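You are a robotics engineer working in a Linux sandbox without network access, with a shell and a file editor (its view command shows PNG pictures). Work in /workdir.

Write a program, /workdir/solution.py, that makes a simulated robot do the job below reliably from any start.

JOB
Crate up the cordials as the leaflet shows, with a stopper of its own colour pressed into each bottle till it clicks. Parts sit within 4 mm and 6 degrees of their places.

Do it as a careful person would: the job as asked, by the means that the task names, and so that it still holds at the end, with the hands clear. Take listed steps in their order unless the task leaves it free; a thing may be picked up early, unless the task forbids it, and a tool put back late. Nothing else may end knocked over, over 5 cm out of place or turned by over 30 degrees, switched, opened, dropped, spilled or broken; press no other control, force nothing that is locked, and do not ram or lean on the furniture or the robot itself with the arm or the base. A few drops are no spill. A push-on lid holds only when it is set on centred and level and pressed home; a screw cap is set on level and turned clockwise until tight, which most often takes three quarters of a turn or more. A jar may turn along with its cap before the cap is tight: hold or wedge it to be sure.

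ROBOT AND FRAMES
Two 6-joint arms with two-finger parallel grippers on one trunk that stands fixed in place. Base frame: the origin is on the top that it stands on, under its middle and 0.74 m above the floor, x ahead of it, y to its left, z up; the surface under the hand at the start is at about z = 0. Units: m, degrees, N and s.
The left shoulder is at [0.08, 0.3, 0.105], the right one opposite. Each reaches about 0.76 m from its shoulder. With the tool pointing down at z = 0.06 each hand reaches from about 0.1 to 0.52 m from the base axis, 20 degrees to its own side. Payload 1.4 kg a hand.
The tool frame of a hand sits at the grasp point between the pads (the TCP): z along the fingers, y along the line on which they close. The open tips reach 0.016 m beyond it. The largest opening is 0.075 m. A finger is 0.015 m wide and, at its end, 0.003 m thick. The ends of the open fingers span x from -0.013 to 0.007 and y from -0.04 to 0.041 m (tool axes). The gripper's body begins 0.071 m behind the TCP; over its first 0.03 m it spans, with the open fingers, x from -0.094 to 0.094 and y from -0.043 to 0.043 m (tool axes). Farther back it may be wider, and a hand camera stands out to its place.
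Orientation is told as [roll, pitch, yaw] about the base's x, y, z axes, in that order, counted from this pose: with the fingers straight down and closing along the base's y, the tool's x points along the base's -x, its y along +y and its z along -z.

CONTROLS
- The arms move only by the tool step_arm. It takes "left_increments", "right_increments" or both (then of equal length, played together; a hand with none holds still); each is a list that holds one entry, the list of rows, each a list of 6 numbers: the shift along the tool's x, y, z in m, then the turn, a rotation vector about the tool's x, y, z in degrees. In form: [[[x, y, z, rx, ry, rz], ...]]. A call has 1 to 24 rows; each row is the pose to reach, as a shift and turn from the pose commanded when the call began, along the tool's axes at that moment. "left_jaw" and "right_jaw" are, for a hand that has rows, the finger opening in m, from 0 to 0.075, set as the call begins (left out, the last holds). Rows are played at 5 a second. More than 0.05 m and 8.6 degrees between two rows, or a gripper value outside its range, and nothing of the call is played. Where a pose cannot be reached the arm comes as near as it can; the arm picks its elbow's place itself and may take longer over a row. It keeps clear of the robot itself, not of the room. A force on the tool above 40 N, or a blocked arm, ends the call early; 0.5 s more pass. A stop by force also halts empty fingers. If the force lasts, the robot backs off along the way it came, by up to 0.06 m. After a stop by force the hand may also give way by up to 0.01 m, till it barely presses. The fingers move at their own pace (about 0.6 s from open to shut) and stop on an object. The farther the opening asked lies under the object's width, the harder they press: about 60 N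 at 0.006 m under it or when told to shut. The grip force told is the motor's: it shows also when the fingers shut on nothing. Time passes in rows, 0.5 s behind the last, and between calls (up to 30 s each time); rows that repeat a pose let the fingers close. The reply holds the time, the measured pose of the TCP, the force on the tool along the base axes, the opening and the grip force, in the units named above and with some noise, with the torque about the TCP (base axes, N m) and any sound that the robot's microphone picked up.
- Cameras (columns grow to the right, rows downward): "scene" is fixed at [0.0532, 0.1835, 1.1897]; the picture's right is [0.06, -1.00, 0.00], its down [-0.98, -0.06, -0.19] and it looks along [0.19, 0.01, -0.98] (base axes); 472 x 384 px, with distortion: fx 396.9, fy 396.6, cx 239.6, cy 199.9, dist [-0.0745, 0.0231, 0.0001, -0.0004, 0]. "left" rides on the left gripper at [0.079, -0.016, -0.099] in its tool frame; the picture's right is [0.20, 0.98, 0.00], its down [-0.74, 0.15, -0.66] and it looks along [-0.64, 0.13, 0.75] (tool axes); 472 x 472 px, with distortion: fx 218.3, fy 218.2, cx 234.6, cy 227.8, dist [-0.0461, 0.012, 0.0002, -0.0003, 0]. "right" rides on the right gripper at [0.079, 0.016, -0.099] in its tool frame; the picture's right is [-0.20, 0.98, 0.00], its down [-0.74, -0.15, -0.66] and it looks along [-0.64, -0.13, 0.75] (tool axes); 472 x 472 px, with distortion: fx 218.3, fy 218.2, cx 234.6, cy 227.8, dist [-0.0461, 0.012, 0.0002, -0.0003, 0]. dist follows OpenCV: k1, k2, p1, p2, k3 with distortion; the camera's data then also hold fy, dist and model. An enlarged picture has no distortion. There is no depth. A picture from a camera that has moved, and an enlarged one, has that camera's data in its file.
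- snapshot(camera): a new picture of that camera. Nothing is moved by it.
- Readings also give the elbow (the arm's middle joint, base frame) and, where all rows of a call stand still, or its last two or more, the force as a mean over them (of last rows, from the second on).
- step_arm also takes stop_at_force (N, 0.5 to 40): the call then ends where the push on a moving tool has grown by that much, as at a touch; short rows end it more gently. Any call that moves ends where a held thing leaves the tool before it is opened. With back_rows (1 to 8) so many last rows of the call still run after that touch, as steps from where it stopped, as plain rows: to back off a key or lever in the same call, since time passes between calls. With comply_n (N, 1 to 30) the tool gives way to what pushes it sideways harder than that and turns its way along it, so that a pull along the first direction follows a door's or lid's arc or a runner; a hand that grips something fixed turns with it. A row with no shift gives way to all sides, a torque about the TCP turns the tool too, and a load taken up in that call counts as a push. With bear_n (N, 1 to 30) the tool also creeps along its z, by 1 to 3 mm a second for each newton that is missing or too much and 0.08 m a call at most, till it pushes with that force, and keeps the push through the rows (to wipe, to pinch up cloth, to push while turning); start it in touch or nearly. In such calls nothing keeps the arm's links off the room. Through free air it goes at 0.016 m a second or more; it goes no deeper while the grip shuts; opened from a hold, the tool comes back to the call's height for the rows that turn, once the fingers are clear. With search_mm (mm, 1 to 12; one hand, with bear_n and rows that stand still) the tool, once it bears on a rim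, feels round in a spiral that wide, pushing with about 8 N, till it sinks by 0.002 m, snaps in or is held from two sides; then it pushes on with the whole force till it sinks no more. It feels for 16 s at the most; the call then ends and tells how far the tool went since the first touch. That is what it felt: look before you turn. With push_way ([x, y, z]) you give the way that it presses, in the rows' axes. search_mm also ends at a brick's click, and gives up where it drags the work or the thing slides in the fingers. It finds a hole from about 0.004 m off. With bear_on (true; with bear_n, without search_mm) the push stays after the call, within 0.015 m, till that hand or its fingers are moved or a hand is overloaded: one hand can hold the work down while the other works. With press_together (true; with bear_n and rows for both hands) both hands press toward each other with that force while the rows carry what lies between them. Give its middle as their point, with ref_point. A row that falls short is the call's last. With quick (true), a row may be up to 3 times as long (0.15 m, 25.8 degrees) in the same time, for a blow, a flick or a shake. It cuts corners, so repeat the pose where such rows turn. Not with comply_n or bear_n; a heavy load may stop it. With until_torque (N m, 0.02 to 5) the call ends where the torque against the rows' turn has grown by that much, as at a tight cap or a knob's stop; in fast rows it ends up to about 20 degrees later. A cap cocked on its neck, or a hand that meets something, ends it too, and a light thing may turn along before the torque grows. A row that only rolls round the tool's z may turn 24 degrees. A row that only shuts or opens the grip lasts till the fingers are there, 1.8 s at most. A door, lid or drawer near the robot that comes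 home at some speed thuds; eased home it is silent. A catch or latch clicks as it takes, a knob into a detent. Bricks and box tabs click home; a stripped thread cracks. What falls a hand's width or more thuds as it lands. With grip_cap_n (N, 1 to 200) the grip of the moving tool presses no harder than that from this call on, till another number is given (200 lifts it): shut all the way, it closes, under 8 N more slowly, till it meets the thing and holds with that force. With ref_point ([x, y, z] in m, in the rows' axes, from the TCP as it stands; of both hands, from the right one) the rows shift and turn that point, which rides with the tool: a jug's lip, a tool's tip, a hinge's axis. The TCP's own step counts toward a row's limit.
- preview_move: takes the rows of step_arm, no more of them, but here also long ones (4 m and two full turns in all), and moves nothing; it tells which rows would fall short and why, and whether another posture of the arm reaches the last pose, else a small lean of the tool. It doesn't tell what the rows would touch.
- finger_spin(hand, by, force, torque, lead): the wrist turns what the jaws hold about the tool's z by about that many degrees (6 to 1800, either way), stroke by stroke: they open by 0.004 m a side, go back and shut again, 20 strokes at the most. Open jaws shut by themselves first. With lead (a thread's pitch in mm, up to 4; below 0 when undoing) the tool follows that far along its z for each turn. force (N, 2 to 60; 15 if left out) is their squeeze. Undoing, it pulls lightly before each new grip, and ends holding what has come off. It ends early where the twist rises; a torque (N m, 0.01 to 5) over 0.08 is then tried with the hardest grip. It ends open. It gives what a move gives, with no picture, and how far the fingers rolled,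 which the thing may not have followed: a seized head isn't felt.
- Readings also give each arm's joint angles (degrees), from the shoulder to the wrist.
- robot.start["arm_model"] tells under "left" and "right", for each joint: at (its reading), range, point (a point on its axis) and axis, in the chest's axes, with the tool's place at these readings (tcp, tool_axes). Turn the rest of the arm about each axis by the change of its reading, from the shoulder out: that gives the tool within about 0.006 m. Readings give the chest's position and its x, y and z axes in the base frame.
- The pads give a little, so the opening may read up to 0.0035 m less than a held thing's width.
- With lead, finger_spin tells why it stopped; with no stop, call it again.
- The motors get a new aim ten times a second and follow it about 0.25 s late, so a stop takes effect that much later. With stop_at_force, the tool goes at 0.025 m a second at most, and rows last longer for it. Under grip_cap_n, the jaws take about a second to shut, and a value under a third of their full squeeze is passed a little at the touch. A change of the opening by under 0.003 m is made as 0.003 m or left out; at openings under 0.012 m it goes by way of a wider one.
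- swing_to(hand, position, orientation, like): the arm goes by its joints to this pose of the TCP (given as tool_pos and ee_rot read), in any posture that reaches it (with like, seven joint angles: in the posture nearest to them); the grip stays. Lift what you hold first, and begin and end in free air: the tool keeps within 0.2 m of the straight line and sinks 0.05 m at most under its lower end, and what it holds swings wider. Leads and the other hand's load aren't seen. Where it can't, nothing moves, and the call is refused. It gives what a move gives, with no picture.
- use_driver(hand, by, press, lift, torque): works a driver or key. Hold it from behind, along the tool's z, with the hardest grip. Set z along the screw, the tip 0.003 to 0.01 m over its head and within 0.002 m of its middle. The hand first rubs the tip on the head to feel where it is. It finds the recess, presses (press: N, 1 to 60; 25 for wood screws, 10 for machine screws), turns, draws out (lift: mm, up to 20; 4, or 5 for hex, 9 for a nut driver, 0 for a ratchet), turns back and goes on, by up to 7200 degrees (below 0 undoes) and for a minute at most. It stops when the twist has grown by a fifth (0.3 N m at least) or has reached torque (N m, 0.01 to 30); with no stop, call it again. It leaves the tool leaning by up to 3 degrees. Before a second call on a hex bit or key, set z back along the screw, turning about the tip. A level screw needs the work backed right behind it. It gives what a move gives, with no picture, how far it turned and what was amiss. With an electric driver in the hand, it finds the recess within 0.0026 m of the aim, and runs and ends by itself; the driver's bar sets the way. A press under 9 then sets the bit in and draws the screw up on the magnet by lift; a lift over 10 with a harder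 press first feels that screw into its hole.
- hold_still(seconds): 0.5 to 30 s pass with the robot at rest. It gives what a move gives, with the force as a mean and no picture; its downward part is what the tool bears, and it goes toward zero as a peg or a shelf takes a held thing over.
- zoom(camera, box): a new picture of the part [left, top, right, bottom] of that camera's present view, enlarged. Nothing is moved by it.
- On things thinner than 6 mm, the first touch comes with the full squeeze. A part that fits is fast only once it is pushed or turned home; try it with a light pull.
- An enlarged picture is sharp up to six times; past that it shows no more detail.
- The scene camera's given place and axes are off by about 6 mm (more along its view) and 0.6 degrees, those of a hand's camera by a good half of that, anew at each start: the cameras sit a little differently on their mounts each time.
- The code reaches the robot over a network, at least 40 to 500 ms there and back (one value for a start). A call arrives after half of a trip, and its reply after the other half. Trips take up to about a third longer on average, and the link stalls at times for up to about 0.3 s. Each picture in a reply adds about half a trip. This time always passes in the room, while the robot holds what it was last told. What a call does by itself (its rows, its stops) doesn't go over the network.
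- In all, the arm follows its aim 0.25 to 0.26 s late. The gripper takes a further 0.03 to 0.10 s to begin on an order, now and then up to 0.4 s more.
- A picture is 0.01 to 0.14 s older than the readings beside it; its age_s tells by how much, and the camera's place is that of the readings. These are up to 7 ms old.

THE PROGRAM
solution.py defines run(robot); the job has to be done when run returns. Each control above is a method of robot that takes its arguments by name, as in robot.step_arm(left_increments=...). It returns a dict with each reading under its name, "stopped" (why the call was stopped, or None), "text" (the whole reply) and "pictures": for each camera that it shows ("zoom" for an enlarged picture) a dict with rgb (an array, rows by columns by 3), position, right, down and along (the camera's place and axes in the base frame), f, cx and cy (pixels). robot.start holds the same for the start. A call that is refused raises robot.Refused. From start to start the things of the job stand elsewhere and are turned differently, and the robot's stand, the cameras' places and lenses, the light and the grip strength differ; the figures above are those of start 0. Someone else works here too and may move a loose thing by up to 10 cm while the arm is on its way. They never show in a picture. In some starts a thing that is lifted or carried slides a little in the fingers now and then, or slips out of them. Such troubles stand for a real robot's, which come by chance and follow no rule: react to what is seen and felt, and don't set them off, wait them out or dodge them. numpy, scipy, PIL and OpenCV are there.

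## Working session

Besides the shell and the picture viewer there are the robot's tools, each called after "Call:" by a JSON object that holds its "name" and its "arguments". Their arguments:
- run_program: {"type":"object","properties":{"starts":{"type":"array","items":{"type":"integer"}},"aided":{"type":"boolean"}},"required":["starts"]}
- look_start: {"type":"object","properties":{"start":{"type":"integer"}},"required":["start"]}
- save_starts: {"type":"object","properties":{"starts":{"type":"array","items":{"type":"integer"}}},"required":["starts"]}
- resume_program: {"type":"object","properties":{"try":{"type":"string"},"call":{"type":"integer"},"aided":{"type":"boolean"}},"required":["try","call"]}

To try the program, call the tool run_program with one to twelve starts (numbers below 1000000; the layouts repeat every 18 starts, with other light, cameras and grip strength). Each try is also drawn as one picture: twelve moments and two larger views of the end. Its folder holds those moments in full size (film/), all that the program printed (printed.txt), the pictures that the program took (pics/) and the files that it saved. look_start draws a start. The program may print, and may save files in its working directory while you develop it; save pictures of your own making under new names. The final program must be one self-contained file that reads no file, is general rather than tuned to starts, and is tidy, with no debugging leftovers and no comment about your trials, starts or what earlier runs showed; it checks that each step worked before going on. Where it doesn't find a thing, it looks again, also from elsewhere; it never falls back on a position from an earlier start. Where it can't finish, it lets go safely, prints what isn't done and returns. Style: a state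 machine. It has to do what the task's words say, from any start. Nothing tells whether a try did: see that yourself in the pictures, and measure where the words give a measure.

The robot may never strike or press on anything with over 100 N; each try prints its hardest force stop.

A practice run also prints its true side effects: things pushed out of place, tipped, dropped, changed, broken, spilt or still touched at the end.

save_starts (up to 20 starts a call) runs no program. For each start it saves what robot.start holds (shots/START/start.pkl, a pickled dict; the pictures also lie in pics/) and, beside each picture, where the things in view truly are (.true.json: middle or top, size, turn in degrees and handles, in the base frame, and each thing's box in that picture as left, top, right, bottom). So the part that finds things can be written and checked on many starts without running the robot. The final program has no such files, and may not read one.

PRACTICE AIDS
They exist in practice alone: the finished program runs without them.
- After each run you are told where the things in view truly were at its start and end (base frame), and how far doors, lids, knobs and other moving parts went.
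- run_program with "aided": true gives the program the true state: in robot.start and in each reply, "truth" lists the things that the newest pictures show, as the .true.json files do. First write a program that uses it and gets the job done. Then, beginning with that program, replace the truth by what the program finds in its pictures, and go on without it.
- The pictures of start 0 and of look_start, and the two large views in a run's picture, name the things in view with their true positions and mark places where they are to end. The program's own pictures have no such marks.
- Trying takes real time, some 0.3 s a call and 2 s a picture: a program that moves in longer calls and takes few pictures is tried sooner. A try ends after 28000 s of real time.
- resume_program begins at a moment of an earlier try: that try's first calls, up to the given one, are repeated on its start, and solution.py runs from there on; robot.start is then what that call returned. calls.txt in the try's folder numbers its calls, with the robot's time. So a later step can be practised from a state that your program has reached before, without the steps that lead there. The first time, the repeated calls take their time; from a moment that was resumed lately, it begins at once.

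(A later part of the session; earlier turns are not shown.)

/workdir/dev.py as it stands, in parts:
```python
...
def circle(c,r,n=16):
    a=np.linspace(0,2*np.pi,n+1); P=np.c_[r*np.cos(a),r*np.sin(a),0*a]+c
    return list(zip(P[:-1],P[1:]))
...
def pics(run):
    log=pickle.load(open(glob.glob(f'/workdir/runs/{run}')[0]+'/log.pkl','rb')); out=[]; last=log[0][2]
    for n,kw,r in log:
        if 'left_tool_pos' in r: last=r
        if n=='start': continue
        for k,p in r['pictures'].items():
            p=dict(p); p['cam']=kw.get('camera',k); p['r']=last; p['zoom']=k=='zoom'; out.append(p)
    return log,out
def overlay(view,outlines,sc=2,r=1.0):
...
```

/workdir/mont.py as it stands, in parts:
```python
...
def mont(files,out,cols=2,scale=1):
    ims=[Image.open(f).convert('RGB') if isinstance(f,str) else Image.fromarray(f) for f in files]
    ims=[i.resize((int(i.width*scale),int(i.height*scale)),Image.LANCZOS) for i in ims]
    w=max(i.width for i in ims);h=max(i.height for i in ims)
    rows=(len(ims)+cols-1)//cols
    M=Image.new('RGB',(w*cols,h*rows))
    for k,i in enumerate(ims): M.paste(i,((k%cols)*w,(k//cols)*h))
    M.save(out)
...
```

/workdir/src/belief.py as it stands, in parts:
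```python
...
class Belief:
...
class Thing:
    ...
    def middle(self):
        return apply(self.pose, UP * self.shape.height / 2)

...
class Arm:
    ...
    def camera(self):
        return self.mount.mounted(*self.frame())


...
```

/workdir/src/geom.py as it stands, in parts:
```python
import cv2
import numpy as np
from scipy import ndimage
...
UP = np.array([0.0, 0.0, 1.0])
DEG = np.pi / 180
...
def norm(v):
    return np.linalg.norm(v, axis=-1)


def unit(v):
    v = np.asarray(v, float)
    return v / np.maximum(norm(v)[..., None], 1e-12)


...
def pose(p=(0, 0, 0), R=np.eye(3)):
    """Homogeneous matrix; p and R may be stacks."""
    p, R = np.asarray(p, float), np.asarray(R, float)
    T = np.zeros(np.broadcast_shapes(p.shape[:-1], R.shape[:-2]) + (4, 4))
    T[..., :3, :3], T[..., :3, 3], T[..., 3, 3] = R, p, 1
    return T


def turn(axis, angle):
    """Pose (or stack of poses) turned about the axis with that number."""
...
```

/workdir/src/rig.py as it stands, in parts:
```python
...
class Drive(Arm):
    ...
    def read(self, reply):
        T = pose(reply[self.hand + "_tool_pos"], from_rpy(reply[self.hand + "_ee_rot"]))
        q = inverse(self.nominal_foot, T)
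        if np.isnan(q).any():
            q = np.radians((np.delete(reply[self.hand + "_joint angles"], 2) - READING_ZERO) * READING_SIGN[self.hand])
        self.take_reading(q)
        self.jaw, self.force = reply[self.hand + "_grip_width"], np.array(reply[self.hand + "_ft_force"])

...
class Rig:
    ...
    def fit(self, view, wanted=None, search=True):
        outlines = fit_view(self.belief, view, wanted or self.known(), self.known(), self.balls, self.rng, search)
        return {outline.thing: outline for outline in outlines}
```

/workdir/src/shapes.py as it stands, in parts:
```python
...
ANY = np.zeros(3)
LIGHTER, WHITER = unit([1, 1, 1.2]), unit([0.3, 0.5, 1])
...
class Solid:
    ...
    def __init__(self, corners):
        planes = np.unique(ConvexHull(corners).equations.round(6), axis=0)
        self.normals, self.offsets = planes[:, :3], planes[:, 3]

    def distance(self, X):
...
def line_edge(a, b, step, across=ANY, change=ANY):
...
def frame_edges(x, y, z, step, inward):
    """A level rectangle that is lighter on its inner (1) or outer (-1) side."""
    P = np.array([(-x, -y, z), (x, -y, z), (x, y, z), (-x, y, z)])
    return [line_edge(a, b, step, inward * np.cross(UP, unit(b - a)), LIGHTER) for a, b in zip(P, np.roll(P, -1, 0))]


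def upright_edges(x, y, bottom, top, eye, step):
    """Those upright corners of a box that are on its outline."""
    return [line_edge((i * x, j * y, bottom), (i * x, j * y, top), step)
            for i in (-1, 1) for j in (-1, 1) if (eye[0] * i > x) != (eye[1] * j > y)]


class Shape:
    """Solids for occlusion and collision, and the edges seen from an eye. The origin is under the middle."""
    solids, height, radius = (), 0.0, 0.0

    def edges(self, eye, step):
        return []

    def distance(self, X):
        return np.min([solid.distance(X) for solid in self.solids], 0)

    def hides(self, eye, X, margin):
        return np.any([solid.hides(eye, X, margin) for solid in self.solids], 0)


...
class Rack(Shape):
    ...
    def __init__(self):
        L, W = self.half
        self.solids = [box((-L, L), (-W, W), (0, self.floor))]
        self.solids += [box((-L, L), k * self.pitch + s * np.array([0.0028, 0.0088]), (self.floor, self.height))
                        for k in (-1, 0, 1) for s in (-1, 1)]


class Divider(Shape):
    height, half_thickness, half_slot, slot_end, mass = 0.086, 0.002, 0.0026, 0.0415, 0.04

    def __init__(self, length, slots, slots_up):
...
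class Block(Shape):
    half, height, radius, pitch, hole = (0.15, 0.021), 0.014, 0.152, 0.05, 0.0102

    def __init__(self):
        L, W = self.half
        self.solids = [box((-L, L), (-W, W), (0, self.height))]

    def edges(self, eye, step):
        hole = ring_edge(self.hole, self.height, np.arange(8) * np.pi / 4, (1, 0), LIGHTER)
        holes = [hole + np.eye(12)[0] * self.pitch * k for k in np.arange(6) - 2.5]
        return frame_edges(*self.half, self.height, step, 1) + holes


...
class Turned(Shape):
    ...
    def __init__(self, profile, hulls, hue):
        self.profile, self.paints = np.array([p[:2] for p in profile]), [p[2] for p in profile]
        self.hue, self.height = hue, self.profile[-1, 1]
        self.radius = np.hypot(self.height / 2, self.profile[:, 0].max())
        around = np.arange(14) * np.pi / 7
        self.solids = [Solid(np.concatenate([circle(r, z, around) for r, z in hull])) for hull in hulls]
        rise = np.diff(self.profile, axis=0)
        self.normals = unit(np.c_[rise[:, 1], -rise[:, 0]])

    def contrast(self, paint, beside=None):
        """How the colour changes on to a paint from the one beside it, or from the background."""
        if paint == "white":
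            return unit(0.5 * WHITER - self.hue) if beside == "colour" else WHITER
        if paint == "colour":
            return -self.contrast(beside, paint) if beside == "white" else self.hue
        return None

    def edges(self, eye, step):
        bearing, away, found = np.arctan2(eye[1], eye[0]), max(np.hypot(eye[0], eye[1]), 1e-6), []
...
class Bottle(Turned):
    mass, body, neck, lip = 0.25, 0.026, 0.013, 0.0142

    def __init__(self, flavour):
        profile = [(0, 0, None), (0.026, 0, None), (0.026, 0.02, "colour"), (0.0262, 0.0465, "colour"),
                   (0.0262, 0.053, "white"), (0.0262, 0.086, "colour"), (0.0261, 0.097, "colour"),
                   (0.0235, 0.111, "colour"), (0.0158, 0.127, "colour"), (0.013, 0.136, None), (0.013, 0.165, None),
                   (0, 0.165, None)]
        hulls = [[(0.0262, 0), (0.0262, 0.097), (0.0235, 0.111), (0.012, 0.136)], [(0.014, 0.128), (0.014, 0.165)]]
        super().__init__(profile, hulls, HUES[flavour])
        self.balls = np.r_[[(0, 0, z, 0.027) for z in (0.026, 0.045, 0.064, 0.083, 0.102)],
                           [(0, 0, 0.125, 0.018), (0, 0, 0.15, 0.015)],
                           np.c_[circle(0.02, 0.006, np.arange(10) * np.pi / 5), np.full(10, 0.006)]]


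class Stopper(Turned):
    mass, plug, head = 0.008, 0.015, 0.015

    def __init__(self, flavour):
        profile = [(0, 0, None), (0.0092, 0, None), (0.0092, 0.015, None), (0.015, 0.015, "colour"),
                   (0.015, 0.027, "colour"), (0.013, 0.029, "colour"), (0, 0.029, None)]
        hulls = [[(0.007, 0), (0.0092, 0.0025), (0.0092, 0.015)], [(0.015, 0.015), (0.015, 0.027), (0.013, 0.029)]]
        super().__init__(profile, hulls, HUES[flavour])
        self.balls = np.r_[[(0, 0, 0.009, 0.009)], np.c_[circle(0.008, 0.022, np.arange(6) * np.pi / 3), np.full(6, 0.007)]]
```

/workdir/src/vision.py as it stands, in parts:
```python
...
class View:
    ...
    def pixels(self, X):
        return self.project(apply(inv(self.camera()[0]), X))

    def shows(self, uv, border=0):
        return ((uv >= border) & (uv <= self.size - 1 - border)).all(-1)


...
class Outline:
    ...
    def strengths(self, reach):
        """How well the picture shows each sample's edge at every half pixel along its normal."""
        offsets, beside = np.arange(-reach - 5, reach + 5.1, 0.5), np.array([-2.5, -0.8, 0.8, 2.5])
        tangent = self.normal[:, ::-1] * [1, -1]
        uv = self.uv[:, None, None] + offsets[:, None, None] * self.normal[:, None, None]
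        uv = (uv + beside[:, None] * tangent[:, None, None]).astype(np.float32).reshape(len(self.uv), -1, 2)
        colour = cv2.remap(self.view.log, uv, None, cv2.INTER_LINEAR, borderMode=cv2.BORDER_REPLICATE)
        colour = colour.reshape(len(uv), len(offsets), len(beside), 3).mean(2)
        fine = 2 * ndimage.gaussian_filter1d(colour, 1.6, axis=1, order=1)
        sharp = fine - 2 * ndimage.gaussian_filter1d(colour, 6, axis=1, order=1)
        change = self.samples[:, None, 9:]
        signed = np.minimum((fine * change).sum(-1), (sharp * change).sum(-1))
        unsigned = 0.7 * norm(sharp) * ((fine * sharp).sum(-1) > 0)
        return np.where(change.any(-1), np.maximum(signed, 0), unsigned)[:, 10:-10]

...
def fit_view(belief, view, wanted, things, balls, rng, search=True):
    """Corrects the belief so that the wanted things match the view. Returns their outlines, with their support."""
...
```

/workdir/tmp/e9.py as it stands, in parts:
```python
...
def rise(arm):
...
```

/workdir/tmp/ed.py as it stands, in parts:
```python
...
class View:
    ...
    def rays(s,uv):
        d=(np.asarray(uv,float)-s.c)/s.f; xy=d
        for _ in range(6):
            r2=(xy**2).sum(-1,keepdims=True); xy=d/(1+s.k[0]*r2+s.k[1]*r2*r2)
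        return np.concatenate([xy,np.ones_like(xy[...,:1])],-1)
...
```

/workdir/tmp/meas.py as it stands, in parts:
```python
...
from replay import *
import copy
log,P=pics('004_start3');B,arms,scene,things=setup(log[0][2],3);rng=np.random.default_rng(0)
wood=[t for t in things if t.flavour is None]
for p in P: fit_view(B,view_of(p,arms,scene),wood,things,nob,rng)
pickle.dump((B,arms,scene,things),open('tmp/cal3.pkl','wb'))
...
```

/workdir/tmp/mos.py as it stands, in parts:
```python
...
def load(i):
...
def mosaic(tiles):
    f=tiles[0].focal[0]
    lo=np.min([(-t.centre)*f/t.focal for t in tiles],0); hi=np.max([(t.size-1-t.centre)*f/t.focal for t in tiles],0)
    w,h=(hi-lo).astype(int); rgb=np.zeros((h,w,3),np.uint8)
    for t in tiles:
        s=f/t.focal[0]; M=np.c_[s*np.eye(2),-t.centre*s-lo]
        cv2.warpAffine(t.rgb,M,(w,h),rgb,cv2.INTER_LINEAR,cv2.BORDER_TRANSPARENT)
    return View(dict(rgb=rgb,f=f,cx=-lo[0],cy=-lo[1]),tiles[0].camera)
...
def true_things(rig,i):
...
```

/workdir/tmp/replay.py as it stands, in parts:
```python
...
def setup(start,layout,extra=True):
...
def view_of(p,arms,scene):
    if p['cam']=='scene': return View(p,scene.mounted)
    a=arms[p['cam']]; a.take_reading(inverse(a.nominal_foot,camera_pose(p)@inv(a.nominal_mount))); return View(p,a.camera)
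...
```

View /workdir/tmp/a.png

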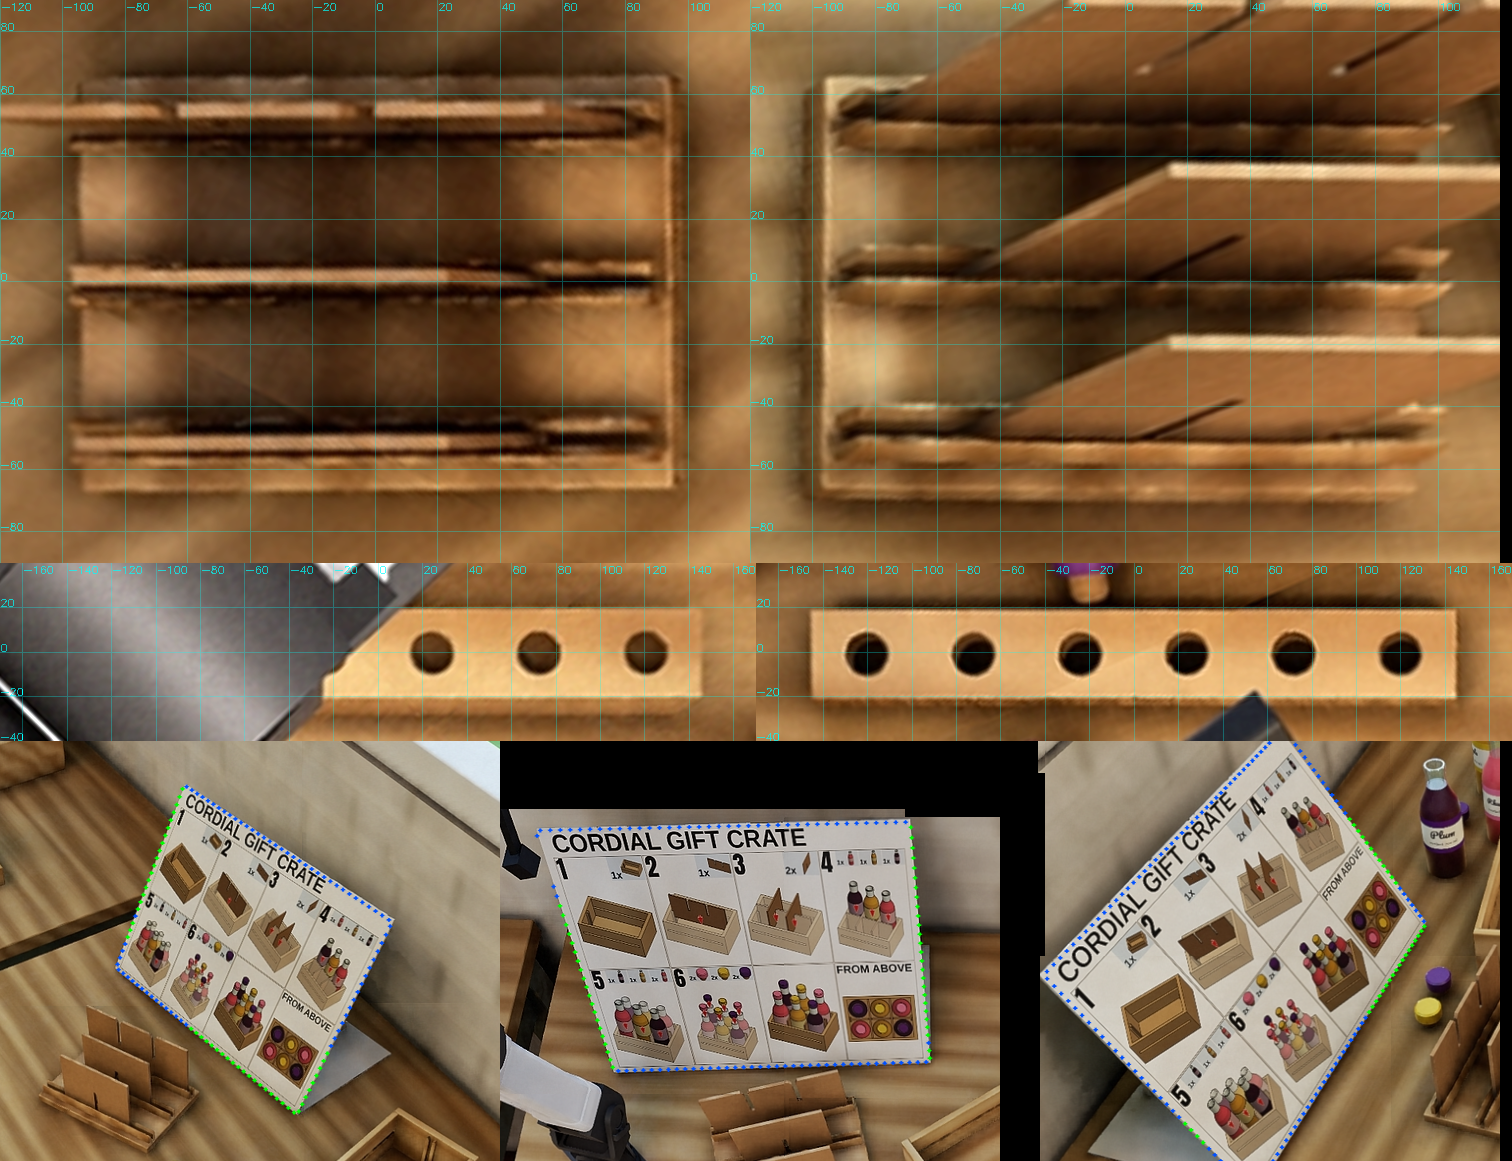

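```bash
cd /workdir; python3 - <<'E'
import re
s=open('src/shapes.py').read()
s=s.replace("""        self.normals, self.offsets = planes[:, :3], planes[:, 3]
""","""        self.corners, self.normals, self.offsets = np.array(corners), planes[:, :3], planes[:, 3]
""")
s=s.replace('''    """A level rectangle that is lighter on its inner (1) or outer (-1) side."""''','''    """A level rectangle that is lighter on its inner side (1), its outer side (-1) or either (0)."""''')
s=s.replace("""    return [line_edge(a, b, step, inward * np.cross(UP, unit(b - a)), LIGHTER) for a, b in zip(P, np.roll(P, -1, 0))]""",
"""    return [line_edge(a, b, step, inward * np.cross(UP, unit(b - a)), LIGHTER * abs(inward))
            for a, b in zip(P, np.roll(P, -1, 0))]""")
s=s.replace('''    """Solids for occlusion and collision, and the edges seen from an eye. The origin is under the middle."""
    solids, height, radius = (), 0.0, 0.0

    def edges(self, eye, step):
        return []
''','''    """Solids for occlusion and collision, and the edges seen from an eye. The origin is under the middle."""
    solids, height, radius = (), 0.0, 0.0

    def marks(self, step):
        """The level edges that it can be found by, wherever it is seen from."""
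        return []

    def edges(self, eye, step):
        return self.marks(step)
''')
s=s.replace('''    def edges(self, eye, step):
        return (frame_edges(*self.outer, self.height, step, 1) + frame_edges(*self.inner, self.height, step, -1)
                + upright_edges(*self.outer, 0.005, self.height, eye, step))
''','''    def marks(self, step):
        return frame_edges(*self.outer, self.height, step, 1) + frame_edges(*self.inner, self.height, step, -1)

    def edges(self, eye, step):
        return self.marks(step) + upright_edges(*self.outer, 0.005, self.height, eye, step)
''')
s=s.replace('''                        for k in (-1, 0, 1) for s in (-1, 1)]

''','''                        for k in (-1, 0, 1) for s in (-1, 1)]

    def marks(self, step):
        return frame_edges(*self.half, self.floor, step, 0)

''')
s=s.replace('''    def edges(self, eye, step):
        t, found = self.half_thickness, []''','''    def marks(self, step):
        return frame_edges(self.half, self.half_thickness, self.height, step, 1)

    def edges(self, eye, step):
        t, found = self.half_thickness, []''')
s=s.replace("(0.15, 0.021), 0.014, 0.152, 0.05, 0.0102","(0.145, 0.02), 0.018, 0.147, 0.048, 0.0098")
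s=s.replace('''    def edges(self, eye, step):
        hole = ring''','''    def marks(self, step):
        hole = ring''')
s=s.replace('''    def edges(self, eye, step):
        P = np.array([(self.front''','''    def marks(self, step):
        return self.edges(None, step)[:1]

    def edges(self, eye, step):
        P = np.array([(self.front''')
s=s.replace('''        self.normals = unit(np.c_[rise[:, 1], -rise[:, 0]])
''','''        self.normals = unit(np.c_[rise[:, 1], -rise[:, 0]])
        self.patches = np.concatenate([self.band_patches(k) for k, paint in enumerate(self.paints)
                                       if paint in ("colour", "white")])

    def band_patches(self, k):
        """Samples of a painted face: point, normal times area, and 1 where it is white."""
        angles = (np.arange(10) + k / 2) * np.pi / 5
        (r, z), (nr, nz) = self.profile[k:k + 2].mean(0), self.normals[k]
        area = norm(self.profile[k + 1] - self.profile[k]) * r * np.pi / 5
        return np.c_[circle(r, z, angles), circle(nr, nz, angles) * area, np.full(10, self.paints[k] == "white")]
''')
s=s.replace('''        if paint == "white":
            return unit''','''        if paint in ("glass", "bore", "plug"):
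            return -self.hue if beside == "colour" else ANY
        if paint == "white":
            return unit''')
s=s.replace('''            return -self.contrast(beside, paint) if beside == "white" else self.hue''','''            return -self.contrast(beside, paint) if beside else self.hue''')
a=s.index("        profile = [(0, 0, None), (0.026, 0, None)"); b=s.index("        hulls = [[(0.0262, 0)")
s=s[:a]+'''        profile = [(0, 0, None), (0.026, 0, None), (0.026, 0.025, "colour"), (0.0262, 0.053, "white"),
                   (0.0262, 0.086, "colour"), (0.0261, 0.097, "colour"), (0.0235, 0.111, "colour"),
                   (0.0158, 0.127, None), (0.013, 0.136, "glass"), (0.013, 0.157, None), (0.0142, 0.158, "glass"),
                   (0.0142, 0.164, "glass"), (0.0132, 0.165, "glass"), (0.0095, 0.165, "bore"), (0.0095, 0.163, None)]
'''+s[b:]
s=s.replace("self.hue, self.height = hue, self.profile[-1, 1]","self.hue, self.height = hue, self.profile[:, 1].max()")
s=s.replace('''[(0, 0, None), (0.0092, 0, None), (0.0092, 0.015, None), (0.015, 0.015, "colour"),
                   (0.015, 0.027, "colour"), (0.013, 0.029, "colour"), (0, 0.029, None)]''','''[(0, 0, "plug"), (0.007, 0, "plug"), (0.0092, 0.0025, "plug"), (0.0092, 0.015, "colour"),
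                   (0.015, 0.015, "colour"), (0.015, 0.027, "colour"), (0.013, 0.029, "colour"),
                   (0.007, 0.029, "colour"), (0, 0.029, None)]''')
s=s.replace('''    mass, body, neck, lip = 0.25, 0.026, 0.013, 0.0142
''','''    mass, body, neck, lip = 0.25, 0.026, 0.013, 0.0142
    rests = (np.eye(4), pose((0, 0, 0.026)) @ turn(1, np.pi / 2) @ pose((0, 0, -0.0825)))
''')
s=s.replace('''    mass, plug, head = 0.008, 0.015, 0.015
''','''    mass, plug, head = 0.008, 0.015, 0.015
    rests = (np.eye(4), *(pose((0, 0, z)) @ turn(1, tilt * DEG) @ pose((0, 0, -0.0145))
                          for z, tilt in ((0.013, 64), (0.015, 90), (0.0145, 180))))
''')
open('src/shapes.py','w').write(s)
s=open('src/vision.py').read()
s=s.replace("sharp = fine - 2 * ndimage.gaussian_filter1d(colour, 6, axis=1, order=1)","sharp = fine - 2 * ndimage.gaussian_filter1d(colour.mean(2, keepdims=True), 6, axis=1, order=1)")
s=s.replace('''    def shows(self''','''    def rays(self, uv):
        """Directions in the base frame through these pixels."""
        xy = bent = (uv - self.centre) / self.focal
        for _ in range(4):
            r2 = (xy ** 2).sum(-1, keepdims=True)
            xy = bent / (1 + self.bulge[0] * r2 + self.bulge[1] * r2 * r2)
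        return np.c_[xy, np.ones(len(xy))] @ self.camera()[0][:3, :3].T

    def frozen(self):
        """The same view, with its camera's place taken as certain."""
        view, C = copy.copy(self), self.camera()[0]
        view.camera = lambda: (C, np.zeros((6, Belief.SIZE)))
        return view

    def shows(self''')
open('src/vision.py','w').write(s)
s=open('src/geom.py').read()
s=s.replace("import cv2\n","import copy\n\nimport cv2\n",1)
open('src/geom.py','w').write(s)
E
cat > tmp/t.py <<'E'
from dev import *
sys.path.insert(0,'tmp')
from mos import *
import collections
sup=collections.defaultdict(list)
for i in range(0,18,2):
    rig,views,balls=load(i); rig.balls=lambda: balls[0]; v=mosaic(views[1:10]); true_things(rig,i); o=rig.fit(v)
    for t,x in o.items(): sup[t.name].append(x.support)
print({k:(round(float(np.mean(x)),2),round(float(np.min(x)),2)) for k,x in sup.items()})
from replay import *
log,P=pics('005_start3');B,arms,scene,things=setup(log[0][2],3);rng=np.random.default_rng(0);ims=[]
for i,p in enumerate(P):
    v=view_of(p,arms,scene); o=fit_view(B,v,things,things,nob,rng)
    if any(x.thing.kind in('bottle','stopper') and x.scale>1500 and len(x.edge)>25 for x in o):
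        ims.append(overlay(v,o,1,1.3)); print(i,p['cam'],[(x.thing.name,round(x.support,2)) for x in o if x.thing.flavour])
mont(ims[:12],'tmp/a.png',4,1)
E
./py tmp/t.py
```

```text
Traceback (most recent call last):
  File "/workdir/tmp/t.py", line 7, in <module>
    rig,views,balls=load(i); rig.balls=lambda: balls[0]; v=mosaic(views[1:10]); true_things(rig,i); o=rig.fit(v)
                                                                                                      ~~~~~~~^^^
  File "/workdir/src/rig.py", line 172, in fit
    outlines = fit_view(self.belief, view, wanted or self.known(), self.known(), self.balls, self.rng, search)
  File "/workdir/src/vision.py", line 178, in fit_view
    outlines = outlines_now()
  File "/workdir/src/vision.py", line 175, in outlines_now
    return [o for o in (Outline(view, t, things, covering) for t in wanted) if len(o.edge) >= 6]
                       ^^^^^^^^^^^^^^^^^^^^^^^^^^^^^^^^^^^^^^^^^^^^^^^^^^^^
  File "/workdir/src/vision.py", line 175, in <genexpr>
    return [o for o in (Outline(view, t, things, covering) for t in wanted) if len(o.edge) >= 6]
                        ~~~~~~~^^^^^^^^^^^^^^^^^^^^^^^^^^^
  File "/workdir/src/vision.py", line 76, in __init__
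    edges = thing.shape.edges(apply(inv(T), C[:3, 3]), self.SPACING / self.scale)
  File "/workdir/src/shapes.py", line 230, in edges
    found += self.ring_edges(k, bearing, away, eye[2], step)
             ~~~~~~~~~~~~~~~^^^^^^^^^^^^^^^^^^^^^^^^^^^^^^^^
  File "/workdir/src/shapes.py", line 245, in ring_edges
    (both, rise, self.contrast(upper, lower)) if upper else (both, -rise, self.contrast(lower))]
                 ~~~~~~~~~~~~~^^^^^^^^^^^^^^
  File "/workdir/src/shapes.py", line 215, in contrast
    return -self.contrast(beside, paint) if beside else self.hue
            ~~~~~~~~~~~~~^^^^^^^^^^^^^^^
  File "/workdir/src/shapes.py", line 215, in contrast
    return -self.contrast(beside, paint) if beside else self.hue
            ~~~~~~~~~~~~~^^^^^^^^^^^^^^^
  File "/workdir/src/shapes.py", line 215, in contrast
    return -self.contrast(beside, paint) if beside else self.hue
            ~~~~~~~~~~~~~^^^^^^^^^^^^^^^
RecursionError: maximum recursion depth exceeded
```

View /workdir/tmp/a.png

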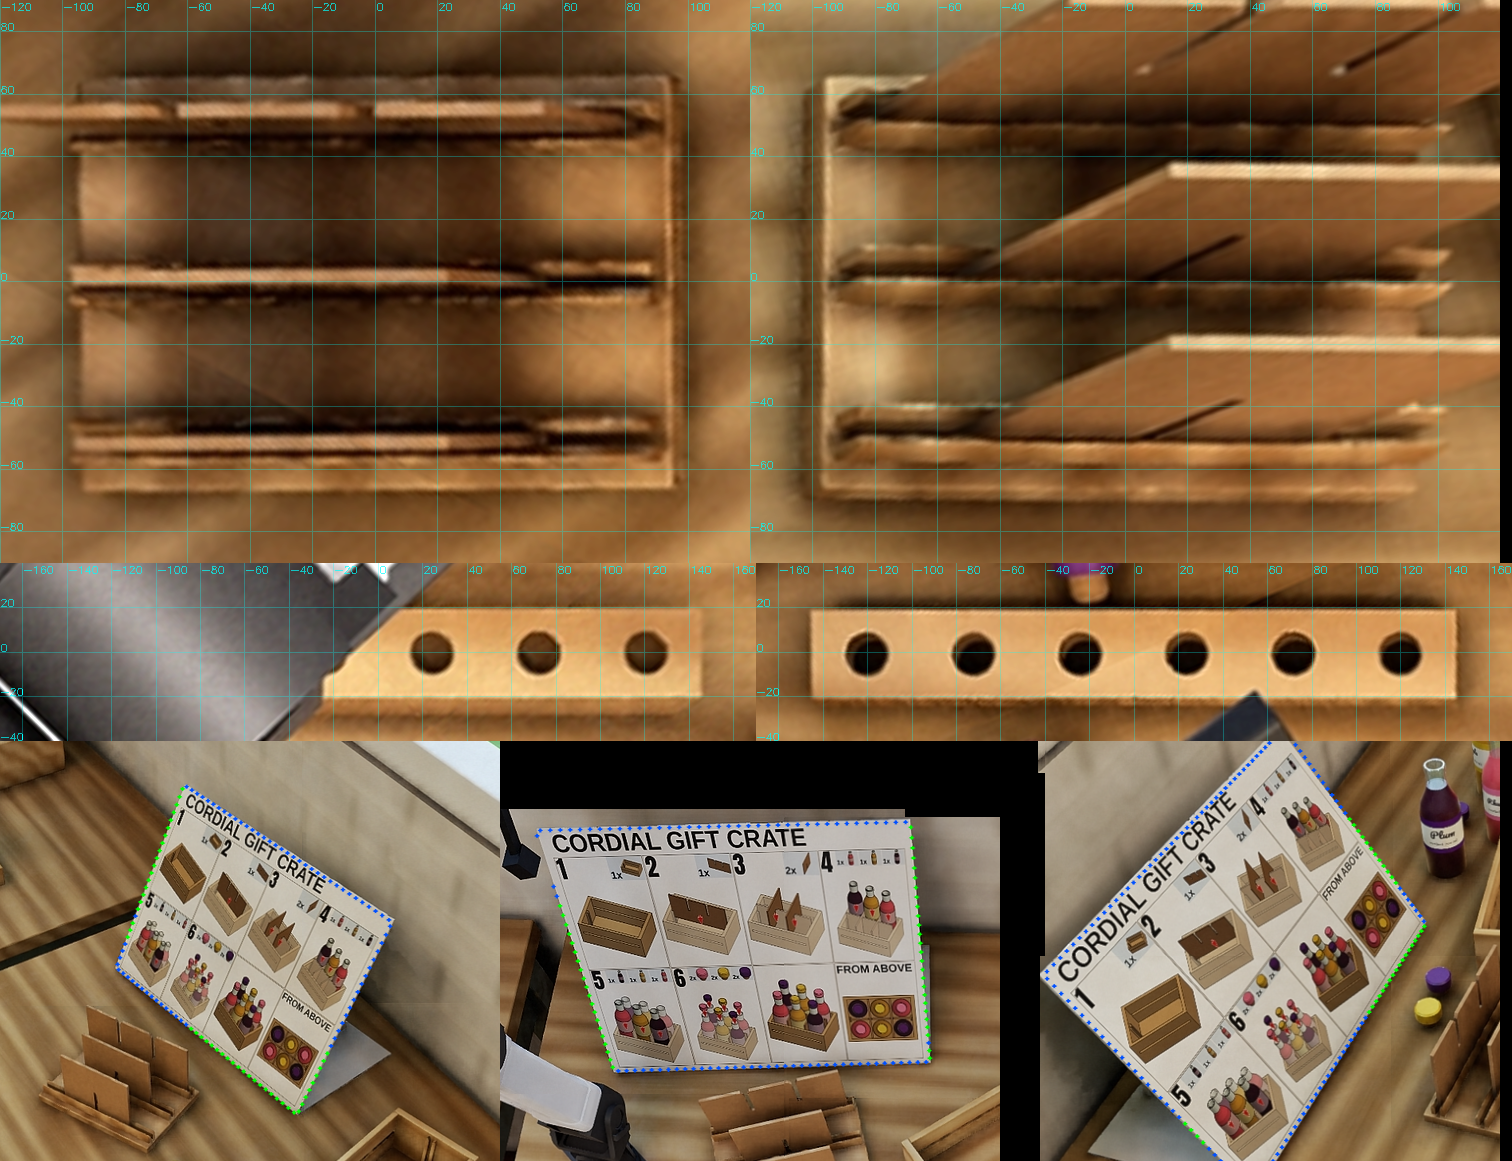

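```bash
cd /workdir; python3 - <<'E'
s=open('src/shapes.py').read()
s=s.replace("return -self.contrast(beside, paint) if beside else self.hue","return self.hue if beside in (None, paint) else -self.contrast(beside, paint)")
open('src/shapes.py','w').write(s)
E
rm tmp/a.png; ./py tmp/t.py
```

```text
{'crate': (0.84, 0.81), 'long divider': (0.78, 0.64), 'short divider': (0.82, 0.68), 'plum bottle': (0.38, 0.31), 'apple bottle': (0.41, 0.3), 'rhubarb bottle': (0.48, 0.4), 'plum stopper': (0.72, 0.62), 'apple stopper': (0.38, 0.13), 'rhubarb stopper': (0.54, 0.36)}
4 left [('plum stopper', np.float64(0.62))]
6 left [('rhubarb stopper', np.float64(0.49))]
10 left [('apple stopper', np.float64(0.33))]
12 left [('plum bottle', np.float64(0.46)), ('rhubarb bottle', np.float64(0.48)), ('apple bottle', np.float64(0.44))]
13 left [('apple bottle', np.float64(0.34))]
14 left [('apple bottle', np.float64(0.11))]
16 left [('apple bottle', np.float64(0.33))]
```

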